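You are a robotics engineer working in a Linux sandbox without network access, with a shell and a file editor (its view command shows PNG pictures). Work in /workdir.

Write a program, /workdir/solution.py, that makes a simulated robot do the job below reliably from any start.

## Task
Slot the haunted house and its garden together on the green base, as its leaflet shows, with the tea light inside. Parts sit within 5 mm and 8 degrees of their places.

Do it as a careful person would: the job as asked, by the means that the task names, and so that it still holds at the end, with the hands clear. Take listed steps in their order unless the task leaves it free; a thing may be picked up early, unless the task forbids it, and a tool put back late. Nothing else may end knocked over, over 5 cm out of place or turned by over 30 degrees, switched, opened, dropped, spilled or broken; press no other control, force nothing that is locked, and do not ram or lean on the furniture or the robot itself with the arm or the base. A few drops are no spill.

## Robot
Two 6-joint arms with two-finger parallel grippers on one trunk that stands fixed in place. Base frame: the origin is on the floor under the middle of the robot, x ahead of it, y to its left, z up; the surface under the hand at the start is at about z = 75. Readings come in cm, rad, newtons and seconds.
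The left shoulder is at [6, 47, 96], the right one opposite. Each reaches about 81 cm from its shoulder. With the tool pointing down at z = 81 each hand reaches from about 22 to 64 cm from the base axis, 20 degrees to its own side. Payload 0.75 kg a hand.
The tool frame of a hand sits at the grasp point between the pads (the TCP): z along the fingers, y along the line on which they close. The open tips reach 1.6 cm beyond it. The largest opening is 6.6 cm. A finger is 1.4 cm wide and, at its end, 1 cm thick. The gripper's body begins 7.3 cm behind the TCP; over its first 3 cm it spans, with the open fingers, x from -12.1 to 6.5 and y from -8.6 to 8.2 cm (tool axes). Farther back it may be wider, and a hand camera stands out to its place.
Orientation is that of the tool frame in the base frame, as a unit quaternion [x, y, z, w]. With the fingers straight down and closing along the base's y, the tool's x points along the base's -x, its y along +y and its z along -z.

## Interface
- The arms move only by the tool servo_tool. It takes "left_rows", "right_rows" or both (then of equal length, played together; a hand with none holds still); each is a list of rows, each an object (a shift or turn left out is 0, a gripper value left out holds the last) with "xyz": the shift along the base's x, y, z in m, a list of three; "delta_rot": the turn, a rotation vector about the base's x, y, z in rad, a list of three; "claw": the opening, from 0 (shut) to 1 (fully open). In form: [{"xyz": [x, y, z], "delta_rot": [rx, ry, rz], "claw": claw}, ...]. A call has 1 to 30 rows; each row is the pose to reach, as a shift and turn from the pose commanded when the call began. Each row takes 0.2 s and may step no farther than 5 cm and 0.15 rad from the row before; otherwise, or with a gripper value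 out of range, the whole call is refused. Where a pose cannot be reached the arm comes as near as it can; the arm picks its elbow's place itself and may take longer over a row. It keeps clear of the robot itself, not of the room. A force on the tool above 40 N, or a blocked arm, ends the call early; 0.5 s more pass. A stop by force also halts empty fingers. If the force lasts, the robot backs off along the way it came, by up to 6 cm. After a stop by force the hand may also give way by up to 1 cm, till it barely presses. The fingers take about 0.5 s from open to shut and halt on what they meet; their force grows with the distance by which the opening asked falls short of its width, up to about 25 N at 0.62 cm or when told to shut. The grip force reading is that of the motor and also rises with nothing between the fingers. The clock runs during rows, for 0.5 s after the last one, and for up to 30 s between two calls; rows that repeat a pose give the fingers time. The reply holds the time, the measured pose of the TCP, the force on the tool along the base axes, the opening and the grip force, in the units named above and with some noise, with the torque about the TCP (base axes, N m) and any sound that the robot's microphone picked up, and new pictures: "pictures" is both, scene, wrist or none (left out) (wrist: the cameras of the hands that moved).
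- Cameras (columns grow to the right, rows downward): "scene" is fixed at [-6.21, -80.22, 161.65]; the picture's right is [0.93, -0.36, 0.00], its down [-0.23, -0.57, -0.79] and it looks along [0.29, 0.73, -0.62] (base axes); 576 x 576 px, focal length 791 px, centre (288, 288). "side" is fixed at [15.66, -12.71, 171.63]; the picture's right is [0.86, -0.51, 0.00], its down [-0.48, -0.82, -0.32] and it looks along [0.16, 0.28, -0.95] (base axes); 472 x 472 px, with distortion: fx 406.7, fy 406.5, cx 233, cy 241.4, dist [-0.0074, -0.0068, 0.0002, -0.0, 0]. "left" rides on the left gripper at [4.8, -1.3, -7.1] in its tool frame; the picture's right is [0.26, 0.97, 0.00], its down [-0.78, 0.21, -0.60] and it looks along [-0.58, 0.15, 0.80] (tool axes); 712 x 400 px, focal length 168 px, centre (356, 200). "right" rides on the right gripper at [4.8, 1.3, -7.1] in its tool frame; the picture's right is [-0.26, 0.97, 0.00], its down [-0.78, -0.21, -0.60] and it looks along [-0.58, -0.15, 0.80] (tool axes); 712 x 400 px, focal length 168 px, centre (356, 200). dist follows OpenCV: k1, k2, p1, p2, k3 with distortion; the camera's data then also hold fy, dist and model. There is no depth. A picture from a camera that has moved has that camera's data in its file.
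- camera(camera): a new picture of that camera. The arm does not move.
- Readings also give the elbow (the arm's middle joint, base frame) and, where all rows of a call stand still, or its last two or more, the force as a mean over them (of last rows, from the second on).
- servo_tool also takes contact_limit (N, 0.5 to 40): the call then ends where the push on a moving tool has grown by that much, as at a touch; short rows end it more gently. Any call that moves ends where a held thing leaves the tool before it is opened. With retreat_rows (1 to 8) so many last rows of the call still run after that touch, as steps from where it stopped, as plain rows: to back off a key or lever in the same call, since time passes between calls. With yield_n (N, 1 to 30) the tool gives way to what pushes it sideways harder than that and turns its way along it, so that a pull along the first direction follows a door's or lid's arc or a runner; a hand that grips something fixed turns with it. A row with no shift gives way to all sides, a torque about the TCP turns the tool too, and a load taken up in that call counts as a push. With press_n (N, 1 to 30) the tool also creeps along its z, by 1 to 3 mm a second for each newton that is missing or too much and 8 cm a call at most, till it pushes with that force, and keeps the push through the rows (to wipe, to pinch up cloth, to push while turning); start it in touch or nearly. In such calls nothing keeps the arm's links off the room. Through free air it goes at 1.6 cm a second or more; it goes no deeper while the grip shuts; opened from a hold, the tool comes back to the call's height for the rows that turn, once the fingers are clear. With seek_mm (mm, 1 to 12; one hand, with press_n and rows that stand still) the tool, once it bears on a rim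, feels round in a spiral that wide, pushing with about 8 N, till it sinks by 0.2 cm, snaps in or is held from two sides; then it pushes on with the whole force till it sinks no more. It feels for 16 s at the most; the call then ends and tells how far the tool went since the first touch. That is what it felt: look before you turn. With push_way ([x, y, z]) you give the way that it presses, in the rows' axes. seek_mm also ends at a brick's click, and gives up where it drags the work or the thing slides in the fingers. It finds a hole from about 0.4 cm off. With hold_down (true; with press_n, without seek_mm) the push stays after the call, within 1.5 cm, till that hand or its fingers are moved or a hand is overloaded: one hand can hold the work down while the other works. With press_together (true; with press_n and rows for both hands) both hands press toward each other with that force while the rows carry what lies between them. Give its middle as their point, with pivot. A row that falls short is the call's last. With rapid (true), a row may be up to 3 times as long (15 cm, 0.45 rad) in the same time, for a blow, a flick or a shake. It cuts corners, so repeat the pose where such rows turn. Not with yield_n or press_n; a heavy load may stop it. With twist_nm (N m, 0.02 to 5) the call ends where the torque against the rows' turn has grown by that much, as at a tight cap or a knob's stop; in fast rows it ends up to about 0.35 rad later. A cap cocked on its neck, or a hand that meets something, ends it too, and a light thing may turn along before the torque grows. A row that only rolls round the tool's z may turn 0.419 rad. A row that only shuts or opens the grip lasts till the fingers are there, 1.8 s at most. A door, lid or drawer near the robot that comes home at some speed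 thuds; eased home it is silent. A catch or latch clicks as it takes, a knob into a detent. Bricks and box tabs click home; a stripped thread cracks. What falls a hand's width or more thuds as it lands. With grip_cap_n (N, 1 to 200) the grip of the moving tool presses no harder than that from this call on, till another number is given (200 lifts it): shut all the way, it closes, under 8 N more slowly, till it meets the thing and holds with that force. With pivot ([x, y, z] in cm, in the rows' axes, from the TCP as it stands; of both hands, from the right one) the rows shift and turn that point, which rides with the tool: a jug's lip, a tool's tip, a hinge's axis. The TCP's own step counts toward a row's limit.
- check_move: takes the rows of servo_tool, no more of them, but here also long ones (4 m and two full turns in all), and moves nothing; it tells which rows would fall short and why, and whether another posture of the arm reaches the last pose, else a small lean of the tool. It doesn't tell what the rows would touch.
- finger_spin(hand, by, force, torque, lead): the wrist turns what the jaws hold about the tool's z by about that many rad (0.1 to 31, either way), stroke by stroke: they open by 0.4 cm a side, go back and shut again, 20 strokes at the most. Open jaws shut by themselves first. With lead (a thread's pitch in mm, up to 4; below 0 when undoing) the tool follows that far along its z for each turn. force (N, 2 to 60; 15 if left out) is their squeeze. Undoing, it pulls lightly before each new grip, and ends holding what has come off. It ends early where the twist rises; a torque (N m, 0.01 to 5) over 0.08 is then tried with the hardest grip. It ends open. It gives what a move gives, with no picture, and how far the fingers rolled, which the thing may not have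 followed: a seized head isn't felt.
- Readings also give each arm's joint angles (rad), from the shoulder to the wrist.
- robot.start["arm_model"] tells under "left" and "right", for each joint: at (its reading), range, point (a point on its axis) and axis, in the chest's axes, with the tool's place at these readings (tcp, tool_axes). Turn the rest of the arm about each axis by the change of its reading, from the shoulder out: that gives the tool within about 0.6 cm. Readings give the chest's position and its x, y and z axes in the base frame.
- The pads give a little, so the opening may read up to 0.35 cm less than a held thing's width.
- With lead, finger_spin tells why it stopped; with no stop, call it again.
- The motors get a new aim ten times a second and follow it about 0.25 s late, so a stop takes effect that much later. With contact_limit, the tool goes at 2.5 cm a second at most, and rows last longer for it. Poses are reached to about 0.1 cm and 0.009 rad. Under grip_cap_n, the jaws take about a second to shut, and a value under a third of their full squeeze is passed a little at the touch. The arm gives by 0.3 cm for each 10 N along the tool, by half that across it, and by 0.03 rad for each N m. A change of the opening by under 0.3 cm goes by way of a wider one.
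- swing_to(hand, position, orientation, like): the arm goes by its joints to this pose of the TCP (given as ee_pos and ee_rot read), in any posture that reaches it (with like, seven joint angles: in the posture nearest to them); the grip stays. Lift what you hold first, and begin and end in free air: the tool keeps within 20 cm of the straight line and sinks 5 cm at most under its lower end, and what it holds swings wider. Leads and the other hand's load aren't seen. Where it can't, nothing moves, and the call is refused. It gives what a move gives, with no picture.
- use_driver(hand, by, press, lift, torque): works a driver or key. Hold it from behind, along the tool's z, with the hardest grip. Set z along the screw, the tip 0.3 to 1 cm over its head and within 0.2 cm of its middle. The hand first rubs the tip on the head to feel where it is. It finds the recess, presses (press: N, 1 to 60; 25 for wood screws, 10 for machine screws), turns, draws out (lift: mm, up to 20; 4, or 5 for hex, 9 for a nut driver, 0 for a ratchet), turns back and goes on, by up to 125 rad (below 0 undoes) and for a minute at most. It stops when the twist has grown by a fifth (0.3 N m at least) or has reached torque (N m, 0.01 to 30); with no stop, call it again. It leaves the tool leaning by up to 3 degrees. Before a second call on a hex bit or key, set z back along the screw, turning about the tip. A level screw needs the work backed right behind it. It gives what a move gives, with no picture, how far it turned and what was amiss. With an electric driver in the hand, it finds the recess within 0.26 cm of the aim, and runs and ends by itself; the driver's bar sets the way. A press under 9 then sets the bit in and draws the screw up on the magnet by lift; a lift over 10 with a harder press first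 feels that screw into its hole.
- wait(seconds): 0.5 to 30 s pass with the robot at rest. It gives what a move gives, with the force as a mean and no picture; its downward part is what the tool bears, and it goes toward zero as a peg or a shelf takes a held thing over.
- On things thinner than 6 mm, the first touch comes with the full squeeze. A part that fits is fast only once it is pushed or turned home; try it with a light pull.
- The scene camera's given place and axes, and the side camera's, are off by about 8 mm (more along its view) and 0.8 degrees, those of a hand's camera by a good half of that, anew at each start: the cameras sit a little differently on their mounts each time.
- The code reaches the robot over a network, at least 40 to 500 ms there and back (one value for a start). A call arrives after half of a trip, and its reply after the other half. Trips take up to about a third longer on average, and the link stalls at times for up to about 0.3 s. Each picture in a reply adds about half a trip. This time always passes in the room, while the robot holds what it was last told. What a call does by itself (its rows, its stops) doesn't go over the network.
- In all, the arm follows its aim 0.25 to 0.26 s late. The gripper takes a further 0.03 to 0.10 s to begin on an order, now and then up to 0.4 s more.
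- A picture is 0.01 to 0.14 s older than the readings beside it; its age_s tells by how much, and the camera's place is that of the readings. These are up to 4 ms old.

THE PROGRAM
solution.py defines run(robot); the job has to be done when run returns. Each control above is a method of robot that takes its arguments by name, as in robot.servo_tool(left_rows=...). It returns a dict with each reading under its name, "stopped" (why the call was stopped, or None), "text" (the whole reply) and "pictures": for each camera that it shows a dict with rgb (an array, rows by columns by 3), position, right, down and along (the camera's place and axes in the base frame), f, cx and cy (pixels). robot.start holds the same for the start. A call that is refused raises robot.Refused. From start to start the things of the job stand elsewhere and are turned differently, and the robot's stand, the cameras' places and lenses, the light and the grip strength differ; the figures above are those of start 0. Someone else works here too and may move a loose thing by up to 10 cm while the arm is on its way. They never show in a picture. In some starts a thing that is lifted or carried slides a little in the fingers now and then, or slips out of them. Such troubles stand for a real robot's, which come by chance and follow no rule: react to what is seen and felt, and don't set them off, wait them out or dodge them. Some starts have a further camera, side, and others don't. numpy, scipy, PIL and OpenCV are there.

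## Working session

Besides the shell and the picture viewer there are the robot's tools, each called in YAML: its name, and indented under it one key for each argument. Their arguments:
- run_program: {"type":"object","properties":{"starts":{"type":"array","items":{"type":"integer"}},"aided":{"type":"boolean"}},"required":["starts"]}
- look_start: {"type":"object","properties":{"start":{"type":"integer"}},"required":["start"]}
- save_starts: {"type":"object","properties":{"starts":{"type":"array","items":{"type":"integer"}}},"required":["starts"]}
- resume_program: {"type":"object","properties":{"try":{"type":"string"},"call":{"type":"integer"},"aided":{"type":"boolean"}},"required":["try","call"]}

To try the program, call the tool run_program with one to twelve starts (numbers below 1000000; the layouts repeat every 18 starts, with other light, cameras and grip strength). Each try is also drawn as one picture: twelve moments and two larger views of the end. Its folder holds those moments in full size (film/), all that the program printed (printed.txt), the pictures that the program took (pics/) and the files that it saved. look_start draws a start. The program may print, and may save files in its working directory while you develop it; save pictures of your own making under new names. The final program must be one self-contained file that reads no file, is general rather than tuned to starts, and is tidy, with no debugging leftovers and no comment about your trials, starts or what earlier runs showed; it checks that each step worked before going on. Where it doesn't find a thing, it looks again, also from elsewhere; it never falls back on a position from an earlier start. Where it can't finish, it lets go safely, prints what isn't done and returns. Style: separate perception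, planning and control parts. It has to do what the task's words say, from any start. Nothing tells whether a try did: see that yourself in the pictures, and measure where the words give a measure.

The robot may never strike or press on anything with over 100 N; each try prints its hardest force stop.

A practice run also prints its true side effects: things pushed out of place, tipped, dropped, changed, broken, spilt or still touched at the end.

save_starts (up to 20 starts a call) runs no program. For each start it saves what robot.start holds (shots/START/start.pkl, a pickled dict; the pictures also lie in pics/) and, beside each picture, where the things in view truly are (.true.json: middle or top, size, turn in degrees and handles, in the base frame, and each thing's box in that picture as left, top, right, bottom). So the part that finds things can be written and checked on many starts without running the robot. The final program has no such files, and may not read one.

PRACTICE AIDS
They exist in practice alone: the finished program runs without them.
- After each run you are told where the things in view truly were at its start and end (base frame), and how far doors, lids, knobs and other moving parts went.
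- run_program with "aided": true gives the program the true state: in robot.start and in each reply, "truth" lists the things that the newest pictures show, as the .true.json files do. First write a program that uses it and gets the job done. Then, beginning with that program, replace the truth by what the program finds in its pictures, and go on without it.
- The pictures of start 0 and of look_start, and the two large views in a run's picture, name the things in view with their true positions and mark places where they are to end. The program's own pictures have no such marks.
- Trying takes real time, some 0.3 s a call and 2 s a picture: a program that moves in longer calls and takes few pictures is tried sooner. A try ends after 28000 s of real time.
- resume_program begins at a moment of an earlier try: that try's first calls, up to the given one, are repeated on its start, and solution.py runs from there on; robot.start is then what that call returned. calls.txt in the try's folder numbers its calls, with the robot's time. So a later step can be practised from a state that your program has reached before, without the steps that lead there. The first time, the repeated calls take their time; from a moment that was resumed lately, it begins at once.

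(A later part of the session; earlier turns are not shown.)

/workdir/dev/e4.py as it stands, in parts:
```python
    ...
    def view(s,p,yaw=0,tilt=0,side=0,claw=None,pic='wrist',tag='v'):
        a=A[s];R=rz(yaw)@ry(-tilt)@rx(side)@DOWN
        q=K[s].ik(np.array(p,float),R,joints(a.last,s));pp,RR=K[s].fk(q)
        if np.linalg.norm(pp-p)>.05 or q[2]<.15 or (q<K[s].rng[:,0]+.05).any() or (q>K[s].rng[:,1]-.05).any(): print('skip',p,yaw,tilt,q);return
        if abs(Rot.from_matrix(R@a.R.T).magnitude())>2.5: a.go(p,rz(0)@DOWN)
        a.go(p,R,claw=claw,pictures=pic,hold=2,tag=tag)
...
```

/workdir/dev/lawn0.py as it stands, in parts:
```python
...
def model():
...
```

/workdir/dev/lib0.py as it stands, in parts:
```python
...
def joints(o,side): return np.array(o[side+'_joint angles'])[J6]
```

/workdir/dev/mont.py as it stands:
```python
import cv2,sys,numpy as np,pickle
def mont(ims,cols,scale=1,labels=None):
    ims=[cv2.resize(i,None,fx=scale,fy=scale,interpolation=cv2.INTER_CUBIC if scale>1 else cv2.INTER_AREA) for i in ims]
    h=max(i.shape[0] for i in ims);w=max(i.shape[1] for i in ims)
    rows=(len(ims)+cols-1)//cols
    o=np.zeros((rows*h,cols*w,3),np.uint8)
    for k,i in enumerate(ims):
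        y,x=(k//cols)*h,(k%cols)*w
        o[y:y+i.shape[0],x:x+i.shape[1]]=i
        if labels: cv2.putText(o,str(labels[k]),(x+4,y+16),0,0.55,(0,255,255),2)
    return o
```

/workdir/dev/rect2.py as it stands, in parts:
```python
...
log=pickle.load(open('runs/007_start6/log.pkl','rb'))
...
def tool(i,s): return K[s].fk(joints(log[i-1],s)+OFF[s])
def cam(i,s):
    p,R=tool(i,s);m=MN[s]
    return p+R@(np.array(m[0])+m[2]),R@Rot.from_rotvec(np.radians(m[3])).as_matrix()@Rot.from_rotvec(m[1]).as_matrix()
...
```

View /workdir/dev/a.png

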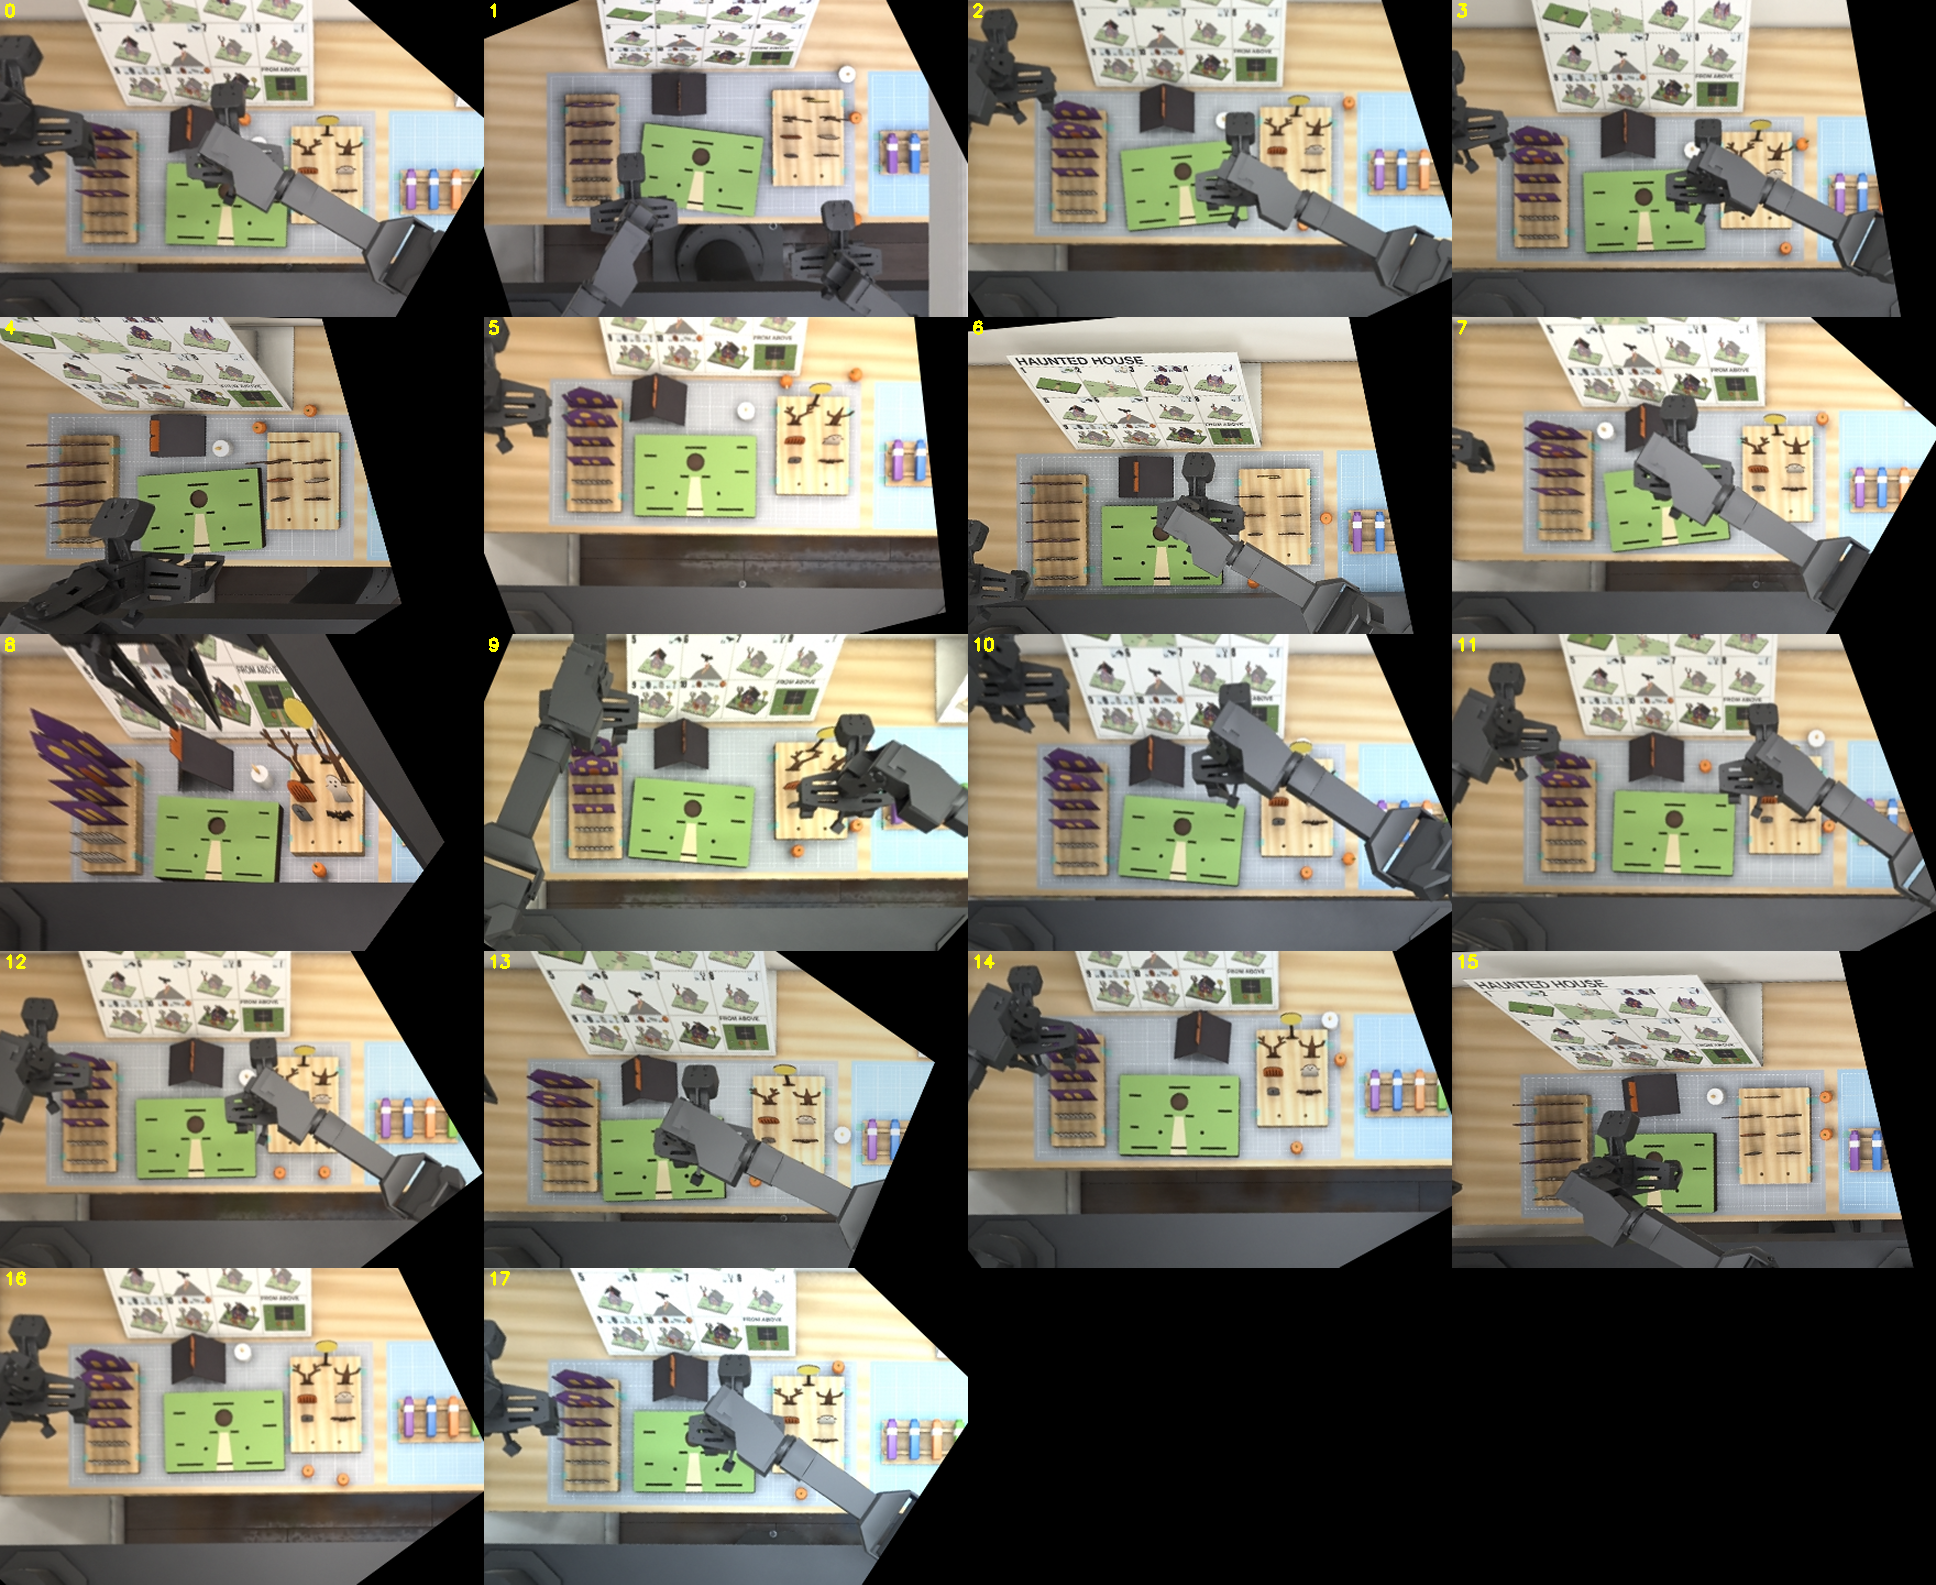

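```bash
cd /workdir; python3 - <<'E'
import sys;sys.path.insert(0,'dev')
import rect2;from rect2 import *
l7=log
for s in('left','right'):
    m=l7[0]['arm_model'][s];print(s);[print(' ',k,np.array(v).round(4).tolist()) for k,v in m.items()]
print([k for k in l7[0]])
l6=pickle.load(open('runs/006_start6/log.pkl','rb'))
def rect(L,i,s,o,U,V,w,h,S):
    rect2.log=L
    c=L[i-1]['pictures'][s];pc,Rc=cam(i,s)
    a,b=np.meshgrid(np.arange(int(w*S))/S,np.arange(int(h*S))/S)
    P=np.array(o)+a.reshape(-1,1)*U+b.reshape(-1,1)*V
    q=(P-pc)@Rc;u=(q[:,:2]/q[:,2:]*c['f']+[c['cx']-.5,c['cy']-.5]).astype(np.float32).reshape(*a.shape,2)
    im=cv2.remap(c['rgb'][...,::-1].copy(),u[...,0],u[...,1],cv2.INTER_CUBIC)
    for x in range(int(w)+1):
        for z in range(int(h)+1): cv2.circle(im,(int(x*S),int(z*S)),2,(255,255,0),-1)
    return im
ims=[rect(l6,i,'right',(39.05,-.8,87.5),[0,-1,0],[0,0,-1],8,12,55) for i in(30,32)]+[rect(l7,i,'right',(45,-14,75.3),[0,-1,0],[-1,0,0],16,24,27.5) for i in(129,163)]
cv2.imwrite('dev/a.png',mont(ims,4))
ims=[rect(l7,179,'right',(48,1,76.5),[0,-1,0],[-1,0,0],20,26,33),rect(l7,61,'left',(48,49.5,76.5),[0,-1,0],[-1,0,0],20,30,33)[:26*33],rect(l6,18,'left',(39.8,20.1,83),[1,0,0],[0,0,-1],8,10.4,82.5)]
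ims[2]=rect(l6,16,'left',(39.8,20.1,83),[1,0,0],[0,0,-1],8,10.4,82.5)
cv2.imwrite('dev/b.png',mont(ims,3))
E
```

```text
left
  at [0.4684, -0.4658, 0.0, 2.2534, 0.0014, 1.3722, 0.4651]
  range [[-3.0543, 3.0543], [-1.8151, 1.2217], [0.0, 0.0], [0.0349, 3.1067], [-3.0543, 3.0543], [-1.8326, 2.1991], [-3.0543, 3.0543]]
  point [[6.0, 47.0, -4.8], [6.0, 47.0, 0.0], [6.0, 47.0, 0.0], [-1.27, 50.68, 29.48], [16.15, 41.86, 25.18], [24.87, 37.45, 23.02], [24.69, 37.53, 12.55]]
  axis [[0.0, 0.0, -1.0], [0.4514, 0.8923, 0.0], [0.0, 0.0, 0.0], [0.4514, 0.8923, 0.0], [-0.8714, 0.4409, 0.2151], [0.4512, 0.8924, -0.0014], [0.017, -0.007, 0.9998]]Traceback (most recent call last):
  File "<stdin>", line 5, in <module>
numpy._core._exceptions._UFuncOutputCastingError: Cannot cast ufunc 'multiply' output from dtype('float64') to dtype('bool') with casting rule 'same_kind'
```

View /workdir/dev/a.png

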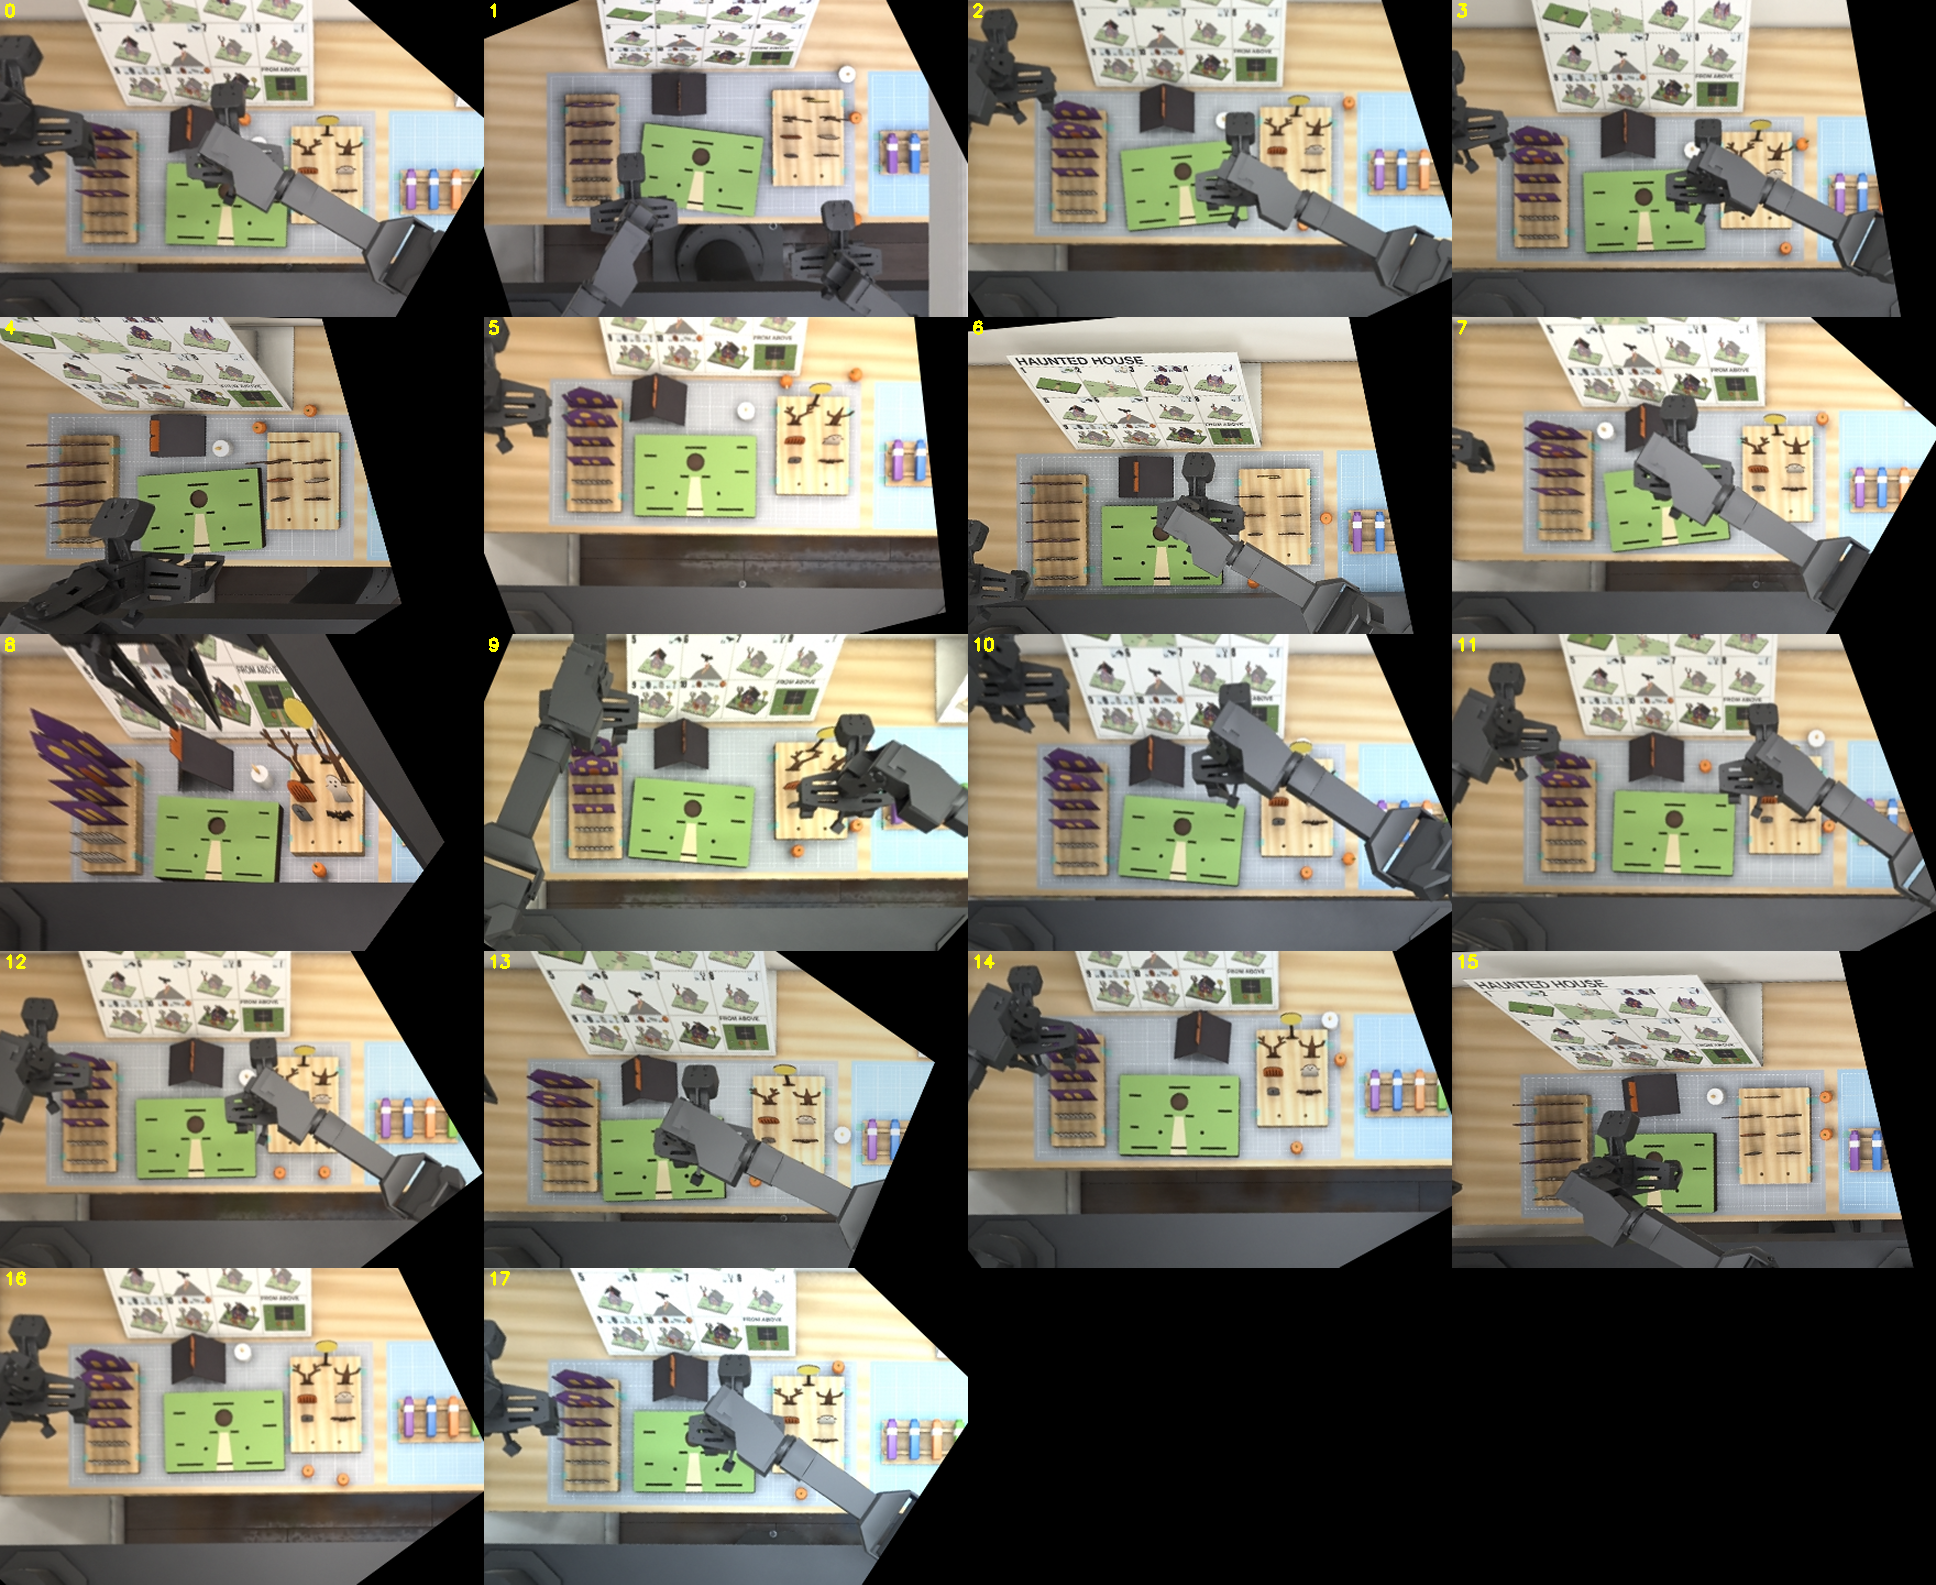

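View /workdir/dev/b.png

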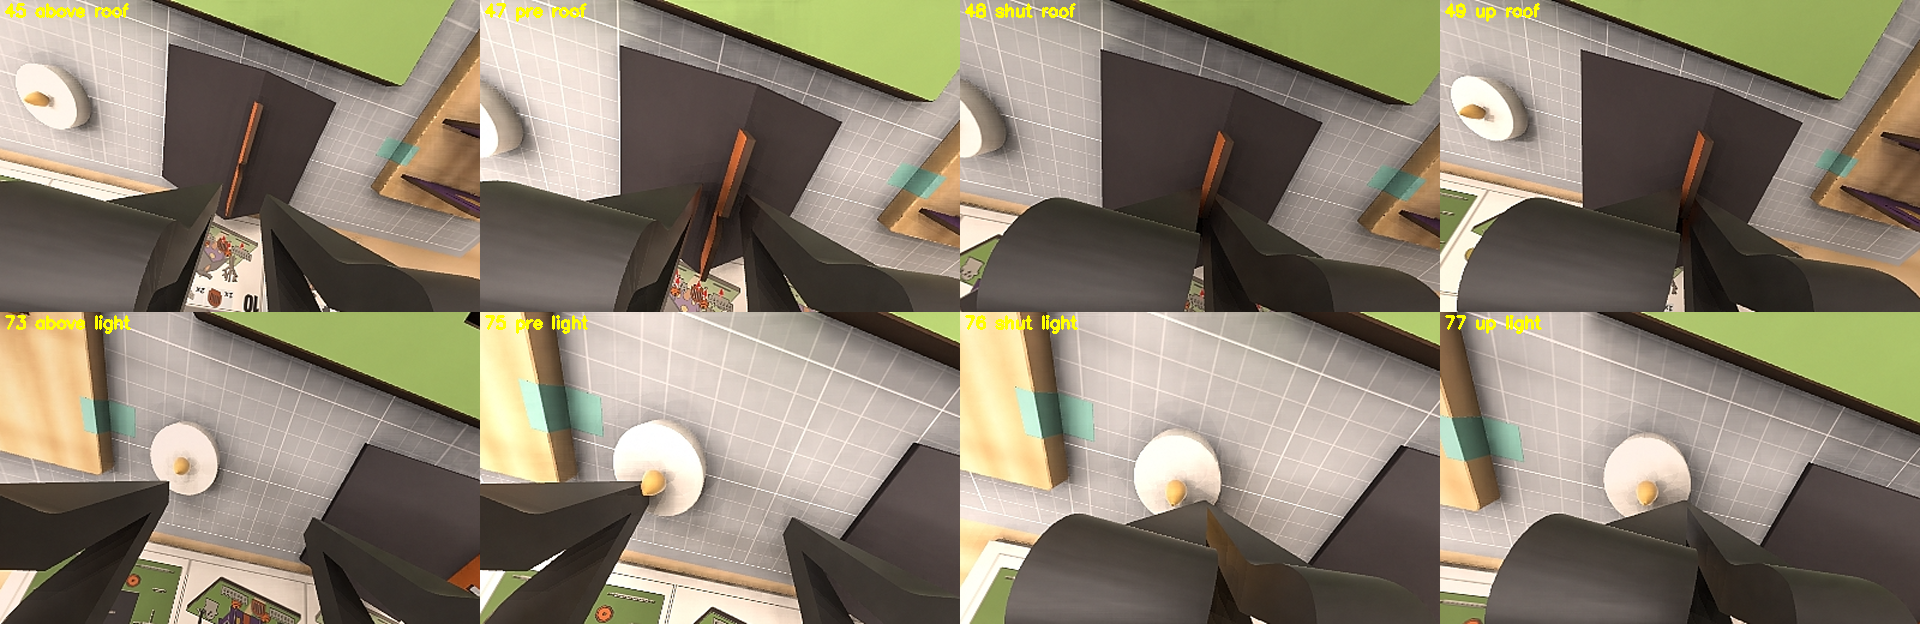

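```bash
cd /workdir; cat > dev/t3.py <<'E'
import sys;sys.path.insert(0,'dev')
import rect2;from rect2 import *
l7=log
for s in('left',):
    m=l7[0]['arm_model'][s];print(s);[print(' ',k,v) for k,v in m.items() if k not in('at','range','point','axis')]
print([k for k in l7[0]])
l6=pickle.load(open('runs/006_start6/log.pkl','rb'))
def rect(L,i,s,o,U,V,w,h,S):
    rect2.log=L
    c=L[i-1]['pictures'][s];pc,Rc=cam(i,s)
    a,b=np.meshgrid(np.arange(int(w*S))/S,np.arange(int(h*S))/S)
    P=np.array(o)+a.reshape(-1,1)*U+b.reshape(-1,1)*V
    q=(P-pc)@Rc;u=(q[:,:2]/q[:,2:]*c['f']+[c['cx']-.5,c['cy']-.5]).astype(np.float32).reshape(*a.shape,2)
    im=cv2.remap(c['rgb'][...,::-1].copy(),u[...,0],u[...,1],cv2.INTER_CUBIC)
    for x in range(int(w)+1):
        for z in range(int(h)+1): cv2.circle(im,(int(x*S),int(z*S)),2,(255,255,0),-1)
    return im
if __name__=='__main__':
    ims=[rect(l6,i,'right',(39.05,-.8,87.5),[0,-1,0],[0,0,-1],8,12,50) for i in(30,31,32)]
    cv2.imwrite('dev/a.png',mont(ims,4))
    ims=[rect(l7,179,'right',(48,1,76.5),[0,-1,0],[-1,0,0],20,26,25),rect(l7,61,'left',(46,49.5,76.5),[0,-1,0],[-1,0,0],20,26,25)]
    ims.append(rect(l6,16,'left',(39.8,20.1,83),[1,0,0],[0,0,-1],8,10.4,62.5))
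    cv2.imwrite('dev/b.png',mont(ims,3))
E
python3 dev/t3.py && python3 -c "
import cv2,numpy as np
a=cv2.imread('dev/a.png');b=cv2.imread('dev/b.png');w=max(a.shape[1],b.shape[1])
cv2.imwrite('dev/c.png',np.vstack([cv2.copyMakeBorder(i,0,0,0,w-i.shape[1],0) for i in(a,b)]))"
```

```text
left
  slides [False, False, False, False, False, False, False]
  tcp [24.54, 37.59, 3.05]
  tool_axes [[-0.9999, 0.0021, 0.0162], [0.0022, 1.0, 0.0069], [-0.0162, 0.007, -0.9998]]
['stopped', 'text', 'time_s', 'left_ee_pos', 'left_ee_rot', 'left_wrist_force', 'left_wrist_torque', 'left_finger_gap', 'left_gripper_force', 'left_joint angles', 'left_elbow', 'right_ee_pos', 'right_ee_rot', 'right_wrist_force', 'right_wrist_torque', 'right_finger_gap', 'right_gripper_force', 'right_joint angles', 'right_elbow', 'chest position', 'chest axes', 'truth', 'pictures', 'arm_model', 'tag']
```

View /workdir/dev/c.png

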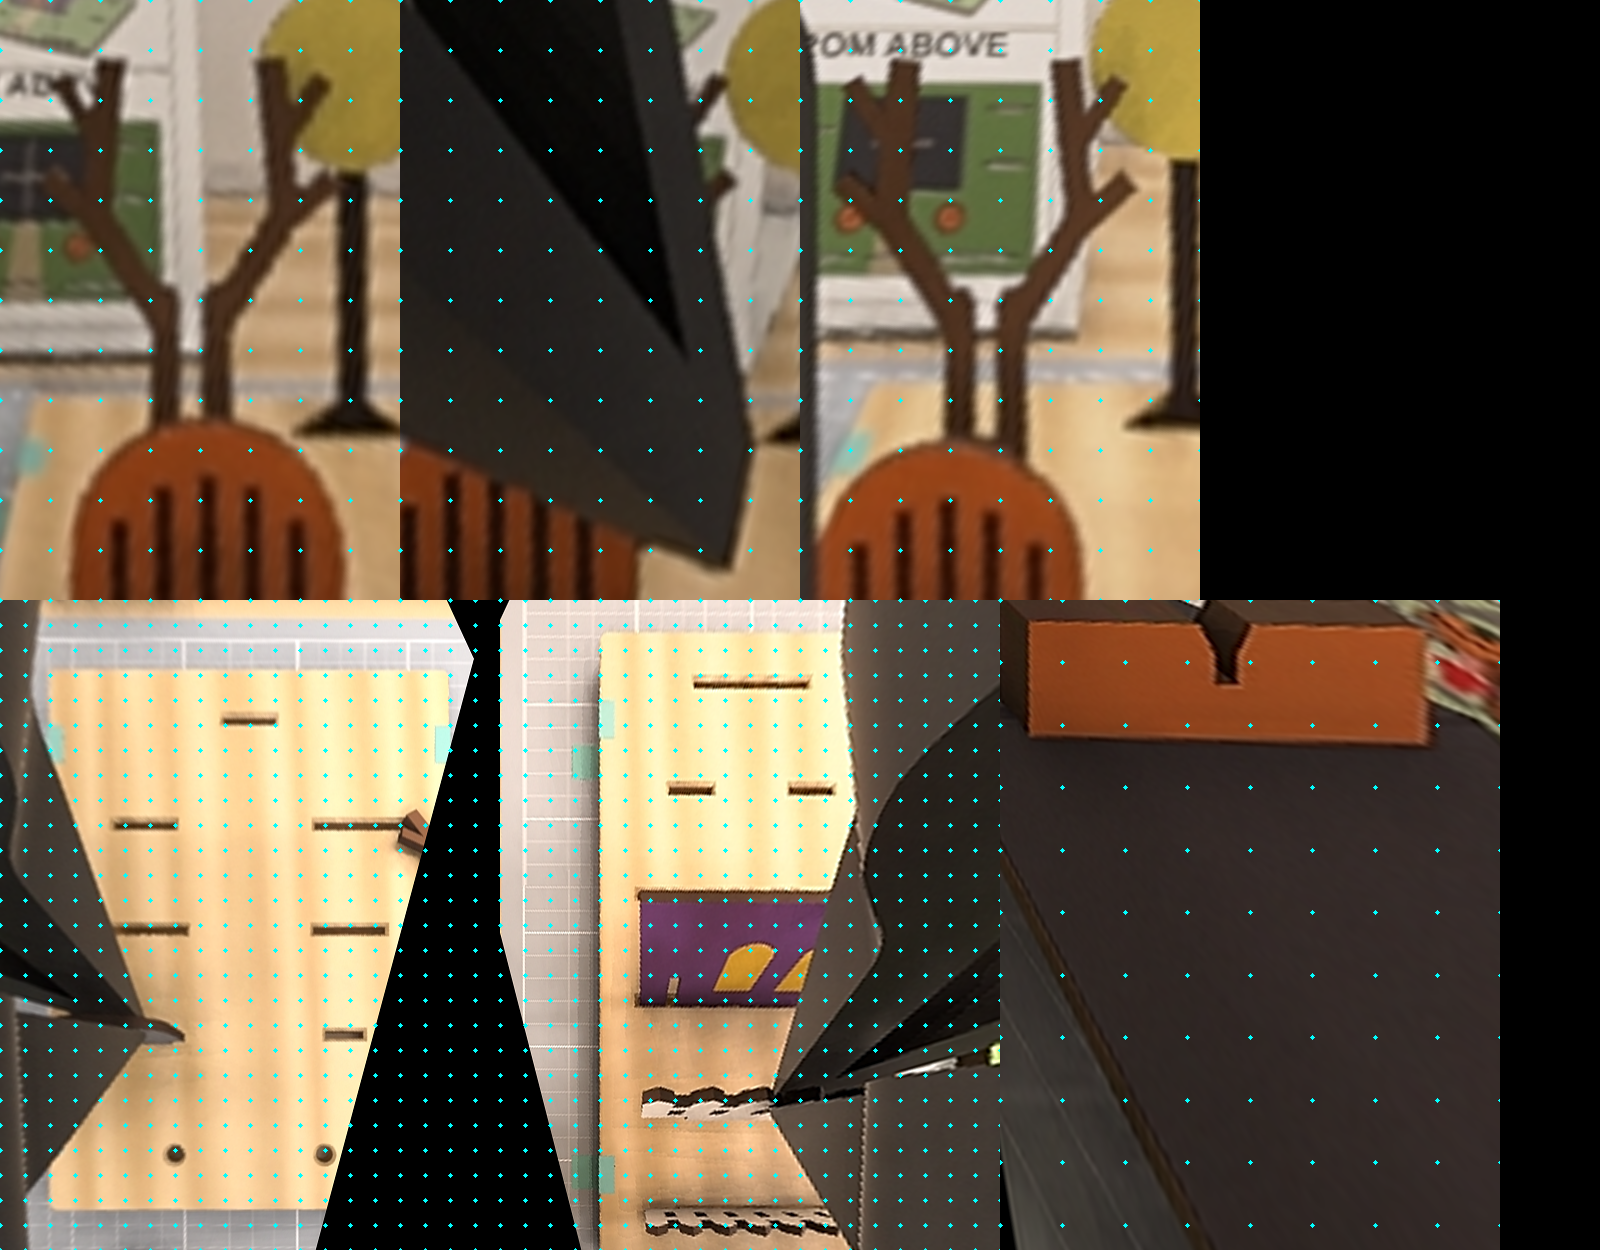

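```bash
mkdir -p /workdir/dev/src; cd /workdir/dev/src; cat > m0_geometry.py <<'E'
"""Builds the haunted house kit on its green base, in the order of the leaflet.

The file has five parts: geometry, the models of kit and hands, perception, planning and control,
followed by the job that ties them together. Lengths are in cm, poses are 4 x 4 matrices and a
twist is a shift followed by a rotation vector.
"""

import copy
import itertools
from dataclasses import dataclass, field

import cv2
import numpy as np
from scipy.ndimage import gaussian_filter1d
from scipy.spatial import ConvexHull, cKDTree
from scipy.spatial.transform import Rotation

# ==================================================================================================
# Geometry
# ==================================================================================================

UP = np.array([0.0, 0.0, 1.0])


def pose(x=0.0, y=0.0, z=0.0, yaw=0.0, pitch=0.0, roll=0.0):
    """A pose from a position and turns about z, the new y and the new x, in degrees."""
    result = np.eye(4)
    result[:3, 3] = x, y, z
    if yaw or pitch or roll:
        result[:3, :3] = Rotation.from_euler("ZYX", [yaw, pitch, roll], degrees=True).as_matrix()
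    return result


def from_twist(twist):
    result = np.eye(4)
    result[:3, :3] = cv2.Rodrigues(np.array(twist[3:], float))[0]
    result[:3, 3] = twist[:3]
    return result


def to_twist(motion):
    return np.r_[motion[:3, 3], Rotation.from_matrix(motion[:3, :3]).as_rotvec()]


def inverse(frame):
    result = np.eye(4)
    result[:3, :3] = frame[:3, :3].T
    result[:3, 3] = -frame[:3, :3].T @ frame[:3, 3]
    return result


def apply(frame, points):
    return np.asarray(points) @ frame[:3, :3].T + frame[:3, 3]


def moved(frame, shift):
    """The pose shifted along the base's axes."""
    result = frame.copy()
    result[:3, 3] += shift
    return result


def skew(vectors):
    """The matrices of the cross product with these vectors."""
    return np.cross(np.eye(3), np.asarray(vectors)[..., None, :])


def adjoint(frame):
    """Carries a twist from the frame's own axes and origin to those of its parent."""
    turn = frame[:3, :3]
    return np.block([[turn, skew(frame[:3, 3]) @ turn], [np.zeros((3, 3)), turn]])


def unit(vectors):
    return vectors / (np.linalg.norm(vectors, axis=-1, keepdims=True) + 1e-12)


def angle_between(first, second):
    """In degrees."""
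    return float(np.degrees(np.arccos(np.clip(unit(first) @ unit(second), -1, 1))))


def spread(shift, turn):
    """The six deviations of a pose, from shifts in cm and turns in degrees (one or three each)."""
    return np.r_[np.broadcast_to(shift, 3), np.radians(np.broadcast_to(turn, 3))]


class Solid:
    """A rigid piece made of flat faces, each (corners, material, layer).

    Corners run counterclockwise as seen from outside. A higher layer is painted over a lower one.
    """

    def __init__(self, faces, convex=False):
        loops = [np.asarray(face[0], float) for face in faces]
        self.convex = convex
        self.corners = np.concatenate(loops)
        self.first = np.cumsum([0] + [len(loop) for loop in loops])
        self.material = np.array([face[1] for face in faces])
        self.layer = np.array([face[2] for face in faces])
        self.centre = np.array([loop.mean(0) for loop in loops])
        self.normal = unit(np.array([np.cross(loop, np.roll(loop, -1, 0)).sum(0) for loop in loops]))
        self.offset = (self.normal * self.centre).sum(1)
        self._sample_edges(loops)

    def _sample_edges(self, loops, pitch=0.25):
        points, steps, owners = [], [], []
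        for index, loop in enumerate(loops):
            for start, end in zip(loop, np.roll(loop, -1, 0)):
                count = max(1, round(np.linalg.norm(end - start) / pitch))
                points.append(start + np.outer((np.arange(count) + 0.5) / count, end - start))
                steps.append(np.tile((end - start) / count, (count, 1)))
                owners.append(np.full(count, index))
        self.edge_point, self.edge_step = np.concatenate(points), np.concatenate(steps)
        self.edge_face = np.concatenate(owners)

    def surface(self, pitch, margin=0.0):
        """Points spread over the faces, with the index of the face that shows at each."""
        points, owners = [np.zeros((0, 3))], [np.zeros(0, int)]
        for index, normal in enumerate(self.normal):
            loop = self.corners[self.first[index]:self.first[index + 1]]
            along = unit(loop[1] - loop[0])
            axes = np.array([along, np.cross(normal, along)])
            flat = ((loop - self.centre[index]) @ axes.T).astype(np.float32)
            grid = [np.arange(np.ceil(low / pitch), high / pitch) * pitch
                    for low, high in zip(flat.min(0), flat.max(0))]
            inside = [spot for spot in itertools.product(*grid)
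                      if cv2.pointPolygonTest(flat, tuple(map(float, spot)), True) >= margin]
            if inside:
                points.append(self.centre[index] + np.array(inside) @ axes)
                owners.append(np.full(len(inside), index))
        points, owners = np.concatenate(points), np.concatenate(owners)
        for index in np.flatnonzero(self.layer == DECAL_LAYER):
            loop = self.corners[self.first[index]:self.first[index + 1]]
            inward = np.cross(self.normal[index], np.roll(loop, -1, 0) - loop)
            within = (((points[:, None] - loop) * inward).sum(2) > 0).all(1)
            owners[within & (np.abs(points @ self.normal[index] - self.offset[index]) < 0.01)] = index
        return points, owners

    def distance(self, points):
        """A lower bound of the distance to a convex solid; negative inside it."""
        return (points @ self.normal.T - self.offset).max(-1)


SIDE_LAYER, CAP_LAYER, DECAL_LAYER = range(3)


def loft(rings, material, caps=None, decals=(), frame=np.eye(4), convex=True):
    """The solid through loops of equal length that run counterclockwise about its direction."""
    rings = [apply(frame, ring) for ring in rings]
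    faces = [([low[k - 1], low[k], high[k], high[k - 1]], material, SIDE_LAYER)
             for low, high in zip(rings, rings[1:]) for k in range(len(low))]
    caps = material if caps is None else caps
    faces += [(rings[0][::-1], caps, CAP_LAYER), (rings[-1], caps, CAP_LAYER)]
    faces += [(apply(frame, loop), paint, DECAL_LAYER) for loop, paint in decals]
    return Solid(faces, convex)


def level(outline, z):
    return np.c_[np.asarray(outline, float), np.full(len(outline), z)]


def rectangle(x0, x1, y0, y1):
    x0, x1 = sorted((x0, x1))
    y0, y1 = sorted((y0, y1))
    return np.array([(x0, y0), (x1, y0), (x1, y1), (x0, y1)], float)


def arc(x, y, radius, start=0.0, end=360.0, count=16):
    angles = np.radians(np.linspace(start, end, count, endpoint=end - start < 360))
    return np.c_[x + radius * np.cos(angles), y + radius * np.sin(angles)]


def box(x0, x1, y0, y1, z0, z1, material, frame=np.eye(4)):
    return loft([level(rectangle(x0, x1, y0, y1), z) for z in (z0, z1)], material, frame=frame)


def lathe(profile, material, count=16):
    """The solid of revolution about z through (radius, height) pairs."""
    swell = 1 / np.cos(np.pi / count / 1.5)
    return loft([level(arc(0, 0, swell * radius, count=count), z) for radius, z in profile], material)
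E
cat > m1_models.py <<'E'


# ==================================================================================================
# Models of the kit and of the hands
# ==================================================================================================

TABLE_Z = 75.0
SIDES = ("left", "right")

# OPEN stands for whatever the models don't cover, HIDDEN for the robot's own bulk.
(OPEN, HIDDEN, FINGER, GREEN, SAND, BURNT, RECESS, WOOD, DOWEL, PURPLE, YELLOW, MOON, ORANGE, BARK,
 BLACK, GREY, WHITE, SLATE, FLAME, STEM, PAPER) = range(21)
COLOURS = np.array([
    (170, 170, 170), (50, 50, 50), (62, 60, 58), (150, 185, 95), (235, 220, 160), (75, 56, 42),
    (105, 80, 62), (240, 200, 140), (200, 165, 115), (125, 68, 140), (245, 195, 70), (235, 215, 90),
    (230, 115, 50), (115, 72, 50), (52, 46, 48), (115, 112, 112), (245, 238, 228), (76, 68, 74),
    (245, 190, 90), (95, 125, 55), (240, 232, 222)], np.float32)

PLY = 0.3
BOARD = 1.5
TAB_DEPTH = 1.0
MOUTH = 0.57
PLATE_AXES = np.array([[0, 0, 1, 0], [1, 0, 0, 0], [0, 1, 0, 0], [0, 0, 0, 1]], float)


@dataclass
class Shape:
    """What a thing looks like and how it may be held.

    A plate stands in its own y-z plane with its shoulders at z = 0. `pinches` are the (y, z) places
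    for the finger tips on its face, and `waists` the (y, z, width) places for a grip on its edges.
    `foot` is the half width and the lowest z of what goes into a slot.
    """

    solids: list
    kind: str = "fixture"
    pinches: tuple = ()
    waists: tuple = ()
    foot: tuple = (0.0, 0.0)

    def __post_init__(self):
        self.corners = np.concatenate([solid.corners for solid in self.solids])
        self.centre = (self.corners.min(0) + self.corners.max(0)) / 2
        points = np.concatenate([solid.edge_point for solid in self.solids] +
                                [solid.surface(0.5)[0] for solid in self.solids] + [self.corners])
        self.points = points[np.unique(np.round(points / 0.3), axis=0, return_index=True)[1]]


def mirrored(*pieces):
    """The whole outline from the pieces of its right half, which run from bottom to top."""
    half = np.concatenate([np.asarray(piece, float).reshape(-1, 2) for piece in pieces])
    return np.r_[half, (half * [-1, 1])[::-1][half[::-1, 0] > 1e-6]]


def tab(half_width, middle=0.0):
    """The outline of a chamfered tab; of one in the middle, only the right half."""
    right = np.array([(half_width - 0.15, -TAB_DEPTH), (half_width, -0.75), (half_width, 0)])
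    return np.r_[right[::-1] * [-1, 1], right] + [middle, 0] if middle else right


def window(middle, half_width, bottom, top):
    return np.r_[[(middle - half_width, bottom), (middle + half_width, bottom)],
                 arc(middle, top - half_width, half_width, 0, 180, 7)]


def plywood(outline, paint, decals=(), frame=np.eye(4)):
    """A plate cut from plywood, painted alike on both faces and burnt at the edges."""
    both = [(level(loop, PLY / 2), colour) for loop, colour in decals]
    both += [(level(loop, -PLY / 2)[::-1], colour) for loop, colour in decals]
    return loft([level(outline, z) for z in (-PLY / 2, PLY / 2)], BURNT, paint, both,
                frame @ PLATE_AXES, convex=False)


def plate(outline, paint, decals, pinches, waists):
    lowest = outline[:, 1].min()
    foot = np.abs(outline[outline[:, 1] < lowest + 0.5, 0]).max(), lowest
    return Shape([plywood(outline, paint, decals)], "plate", pinches, waists, foot)


def plates():
    """The flat parts of the kit."""
    gable = [(5.2, 0), (5.2, 6.2), (4.42, 6.83), (4.19, 6.3), (4.19, 3.1), (3.81, 3.1), (3.81, 6.3),
             (3.58, 6.85), (3.58, 7.51), (0, 10.4)]
    gable_pinches = ((0, 8.2), (1.6, 7.2), (-1.6, 7.2))
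    pickets = [[(y + 0.35, 2.1), (y + 0.35, 2.55), (y, 3.0), (y - 0.35, 2.55), (y - 0.35, 2.1)]
               for y in (3.85, 2.75, 1.65, 0.55)]
    both = (-1, 1)
    return {
        "rear wall": plate(
            mirrored(tab(2.2), gable), PURPLE,
            [(window(1.72 * s, 0.82, 2.58, 5.4), YELLOW) for s in both],
            gable_pinches, ((0, -0.55, 4.4),)),
        "door wall": plate(
            mirrored(tab(0.8, 2.4), gable), PURPLE,
            [(window(2.52 * s, 0.62, 2.16, 4.62), YELLOW) for s in both] +
            [(window(0, 1.12, 0.04, 4.05), ORANGE), (arc(0, 7.0, 1.12), YELLOW)],
            gable_pinches, ((2.4, -0.55, 1.6), (-2.4, -0.55, 1.6))),
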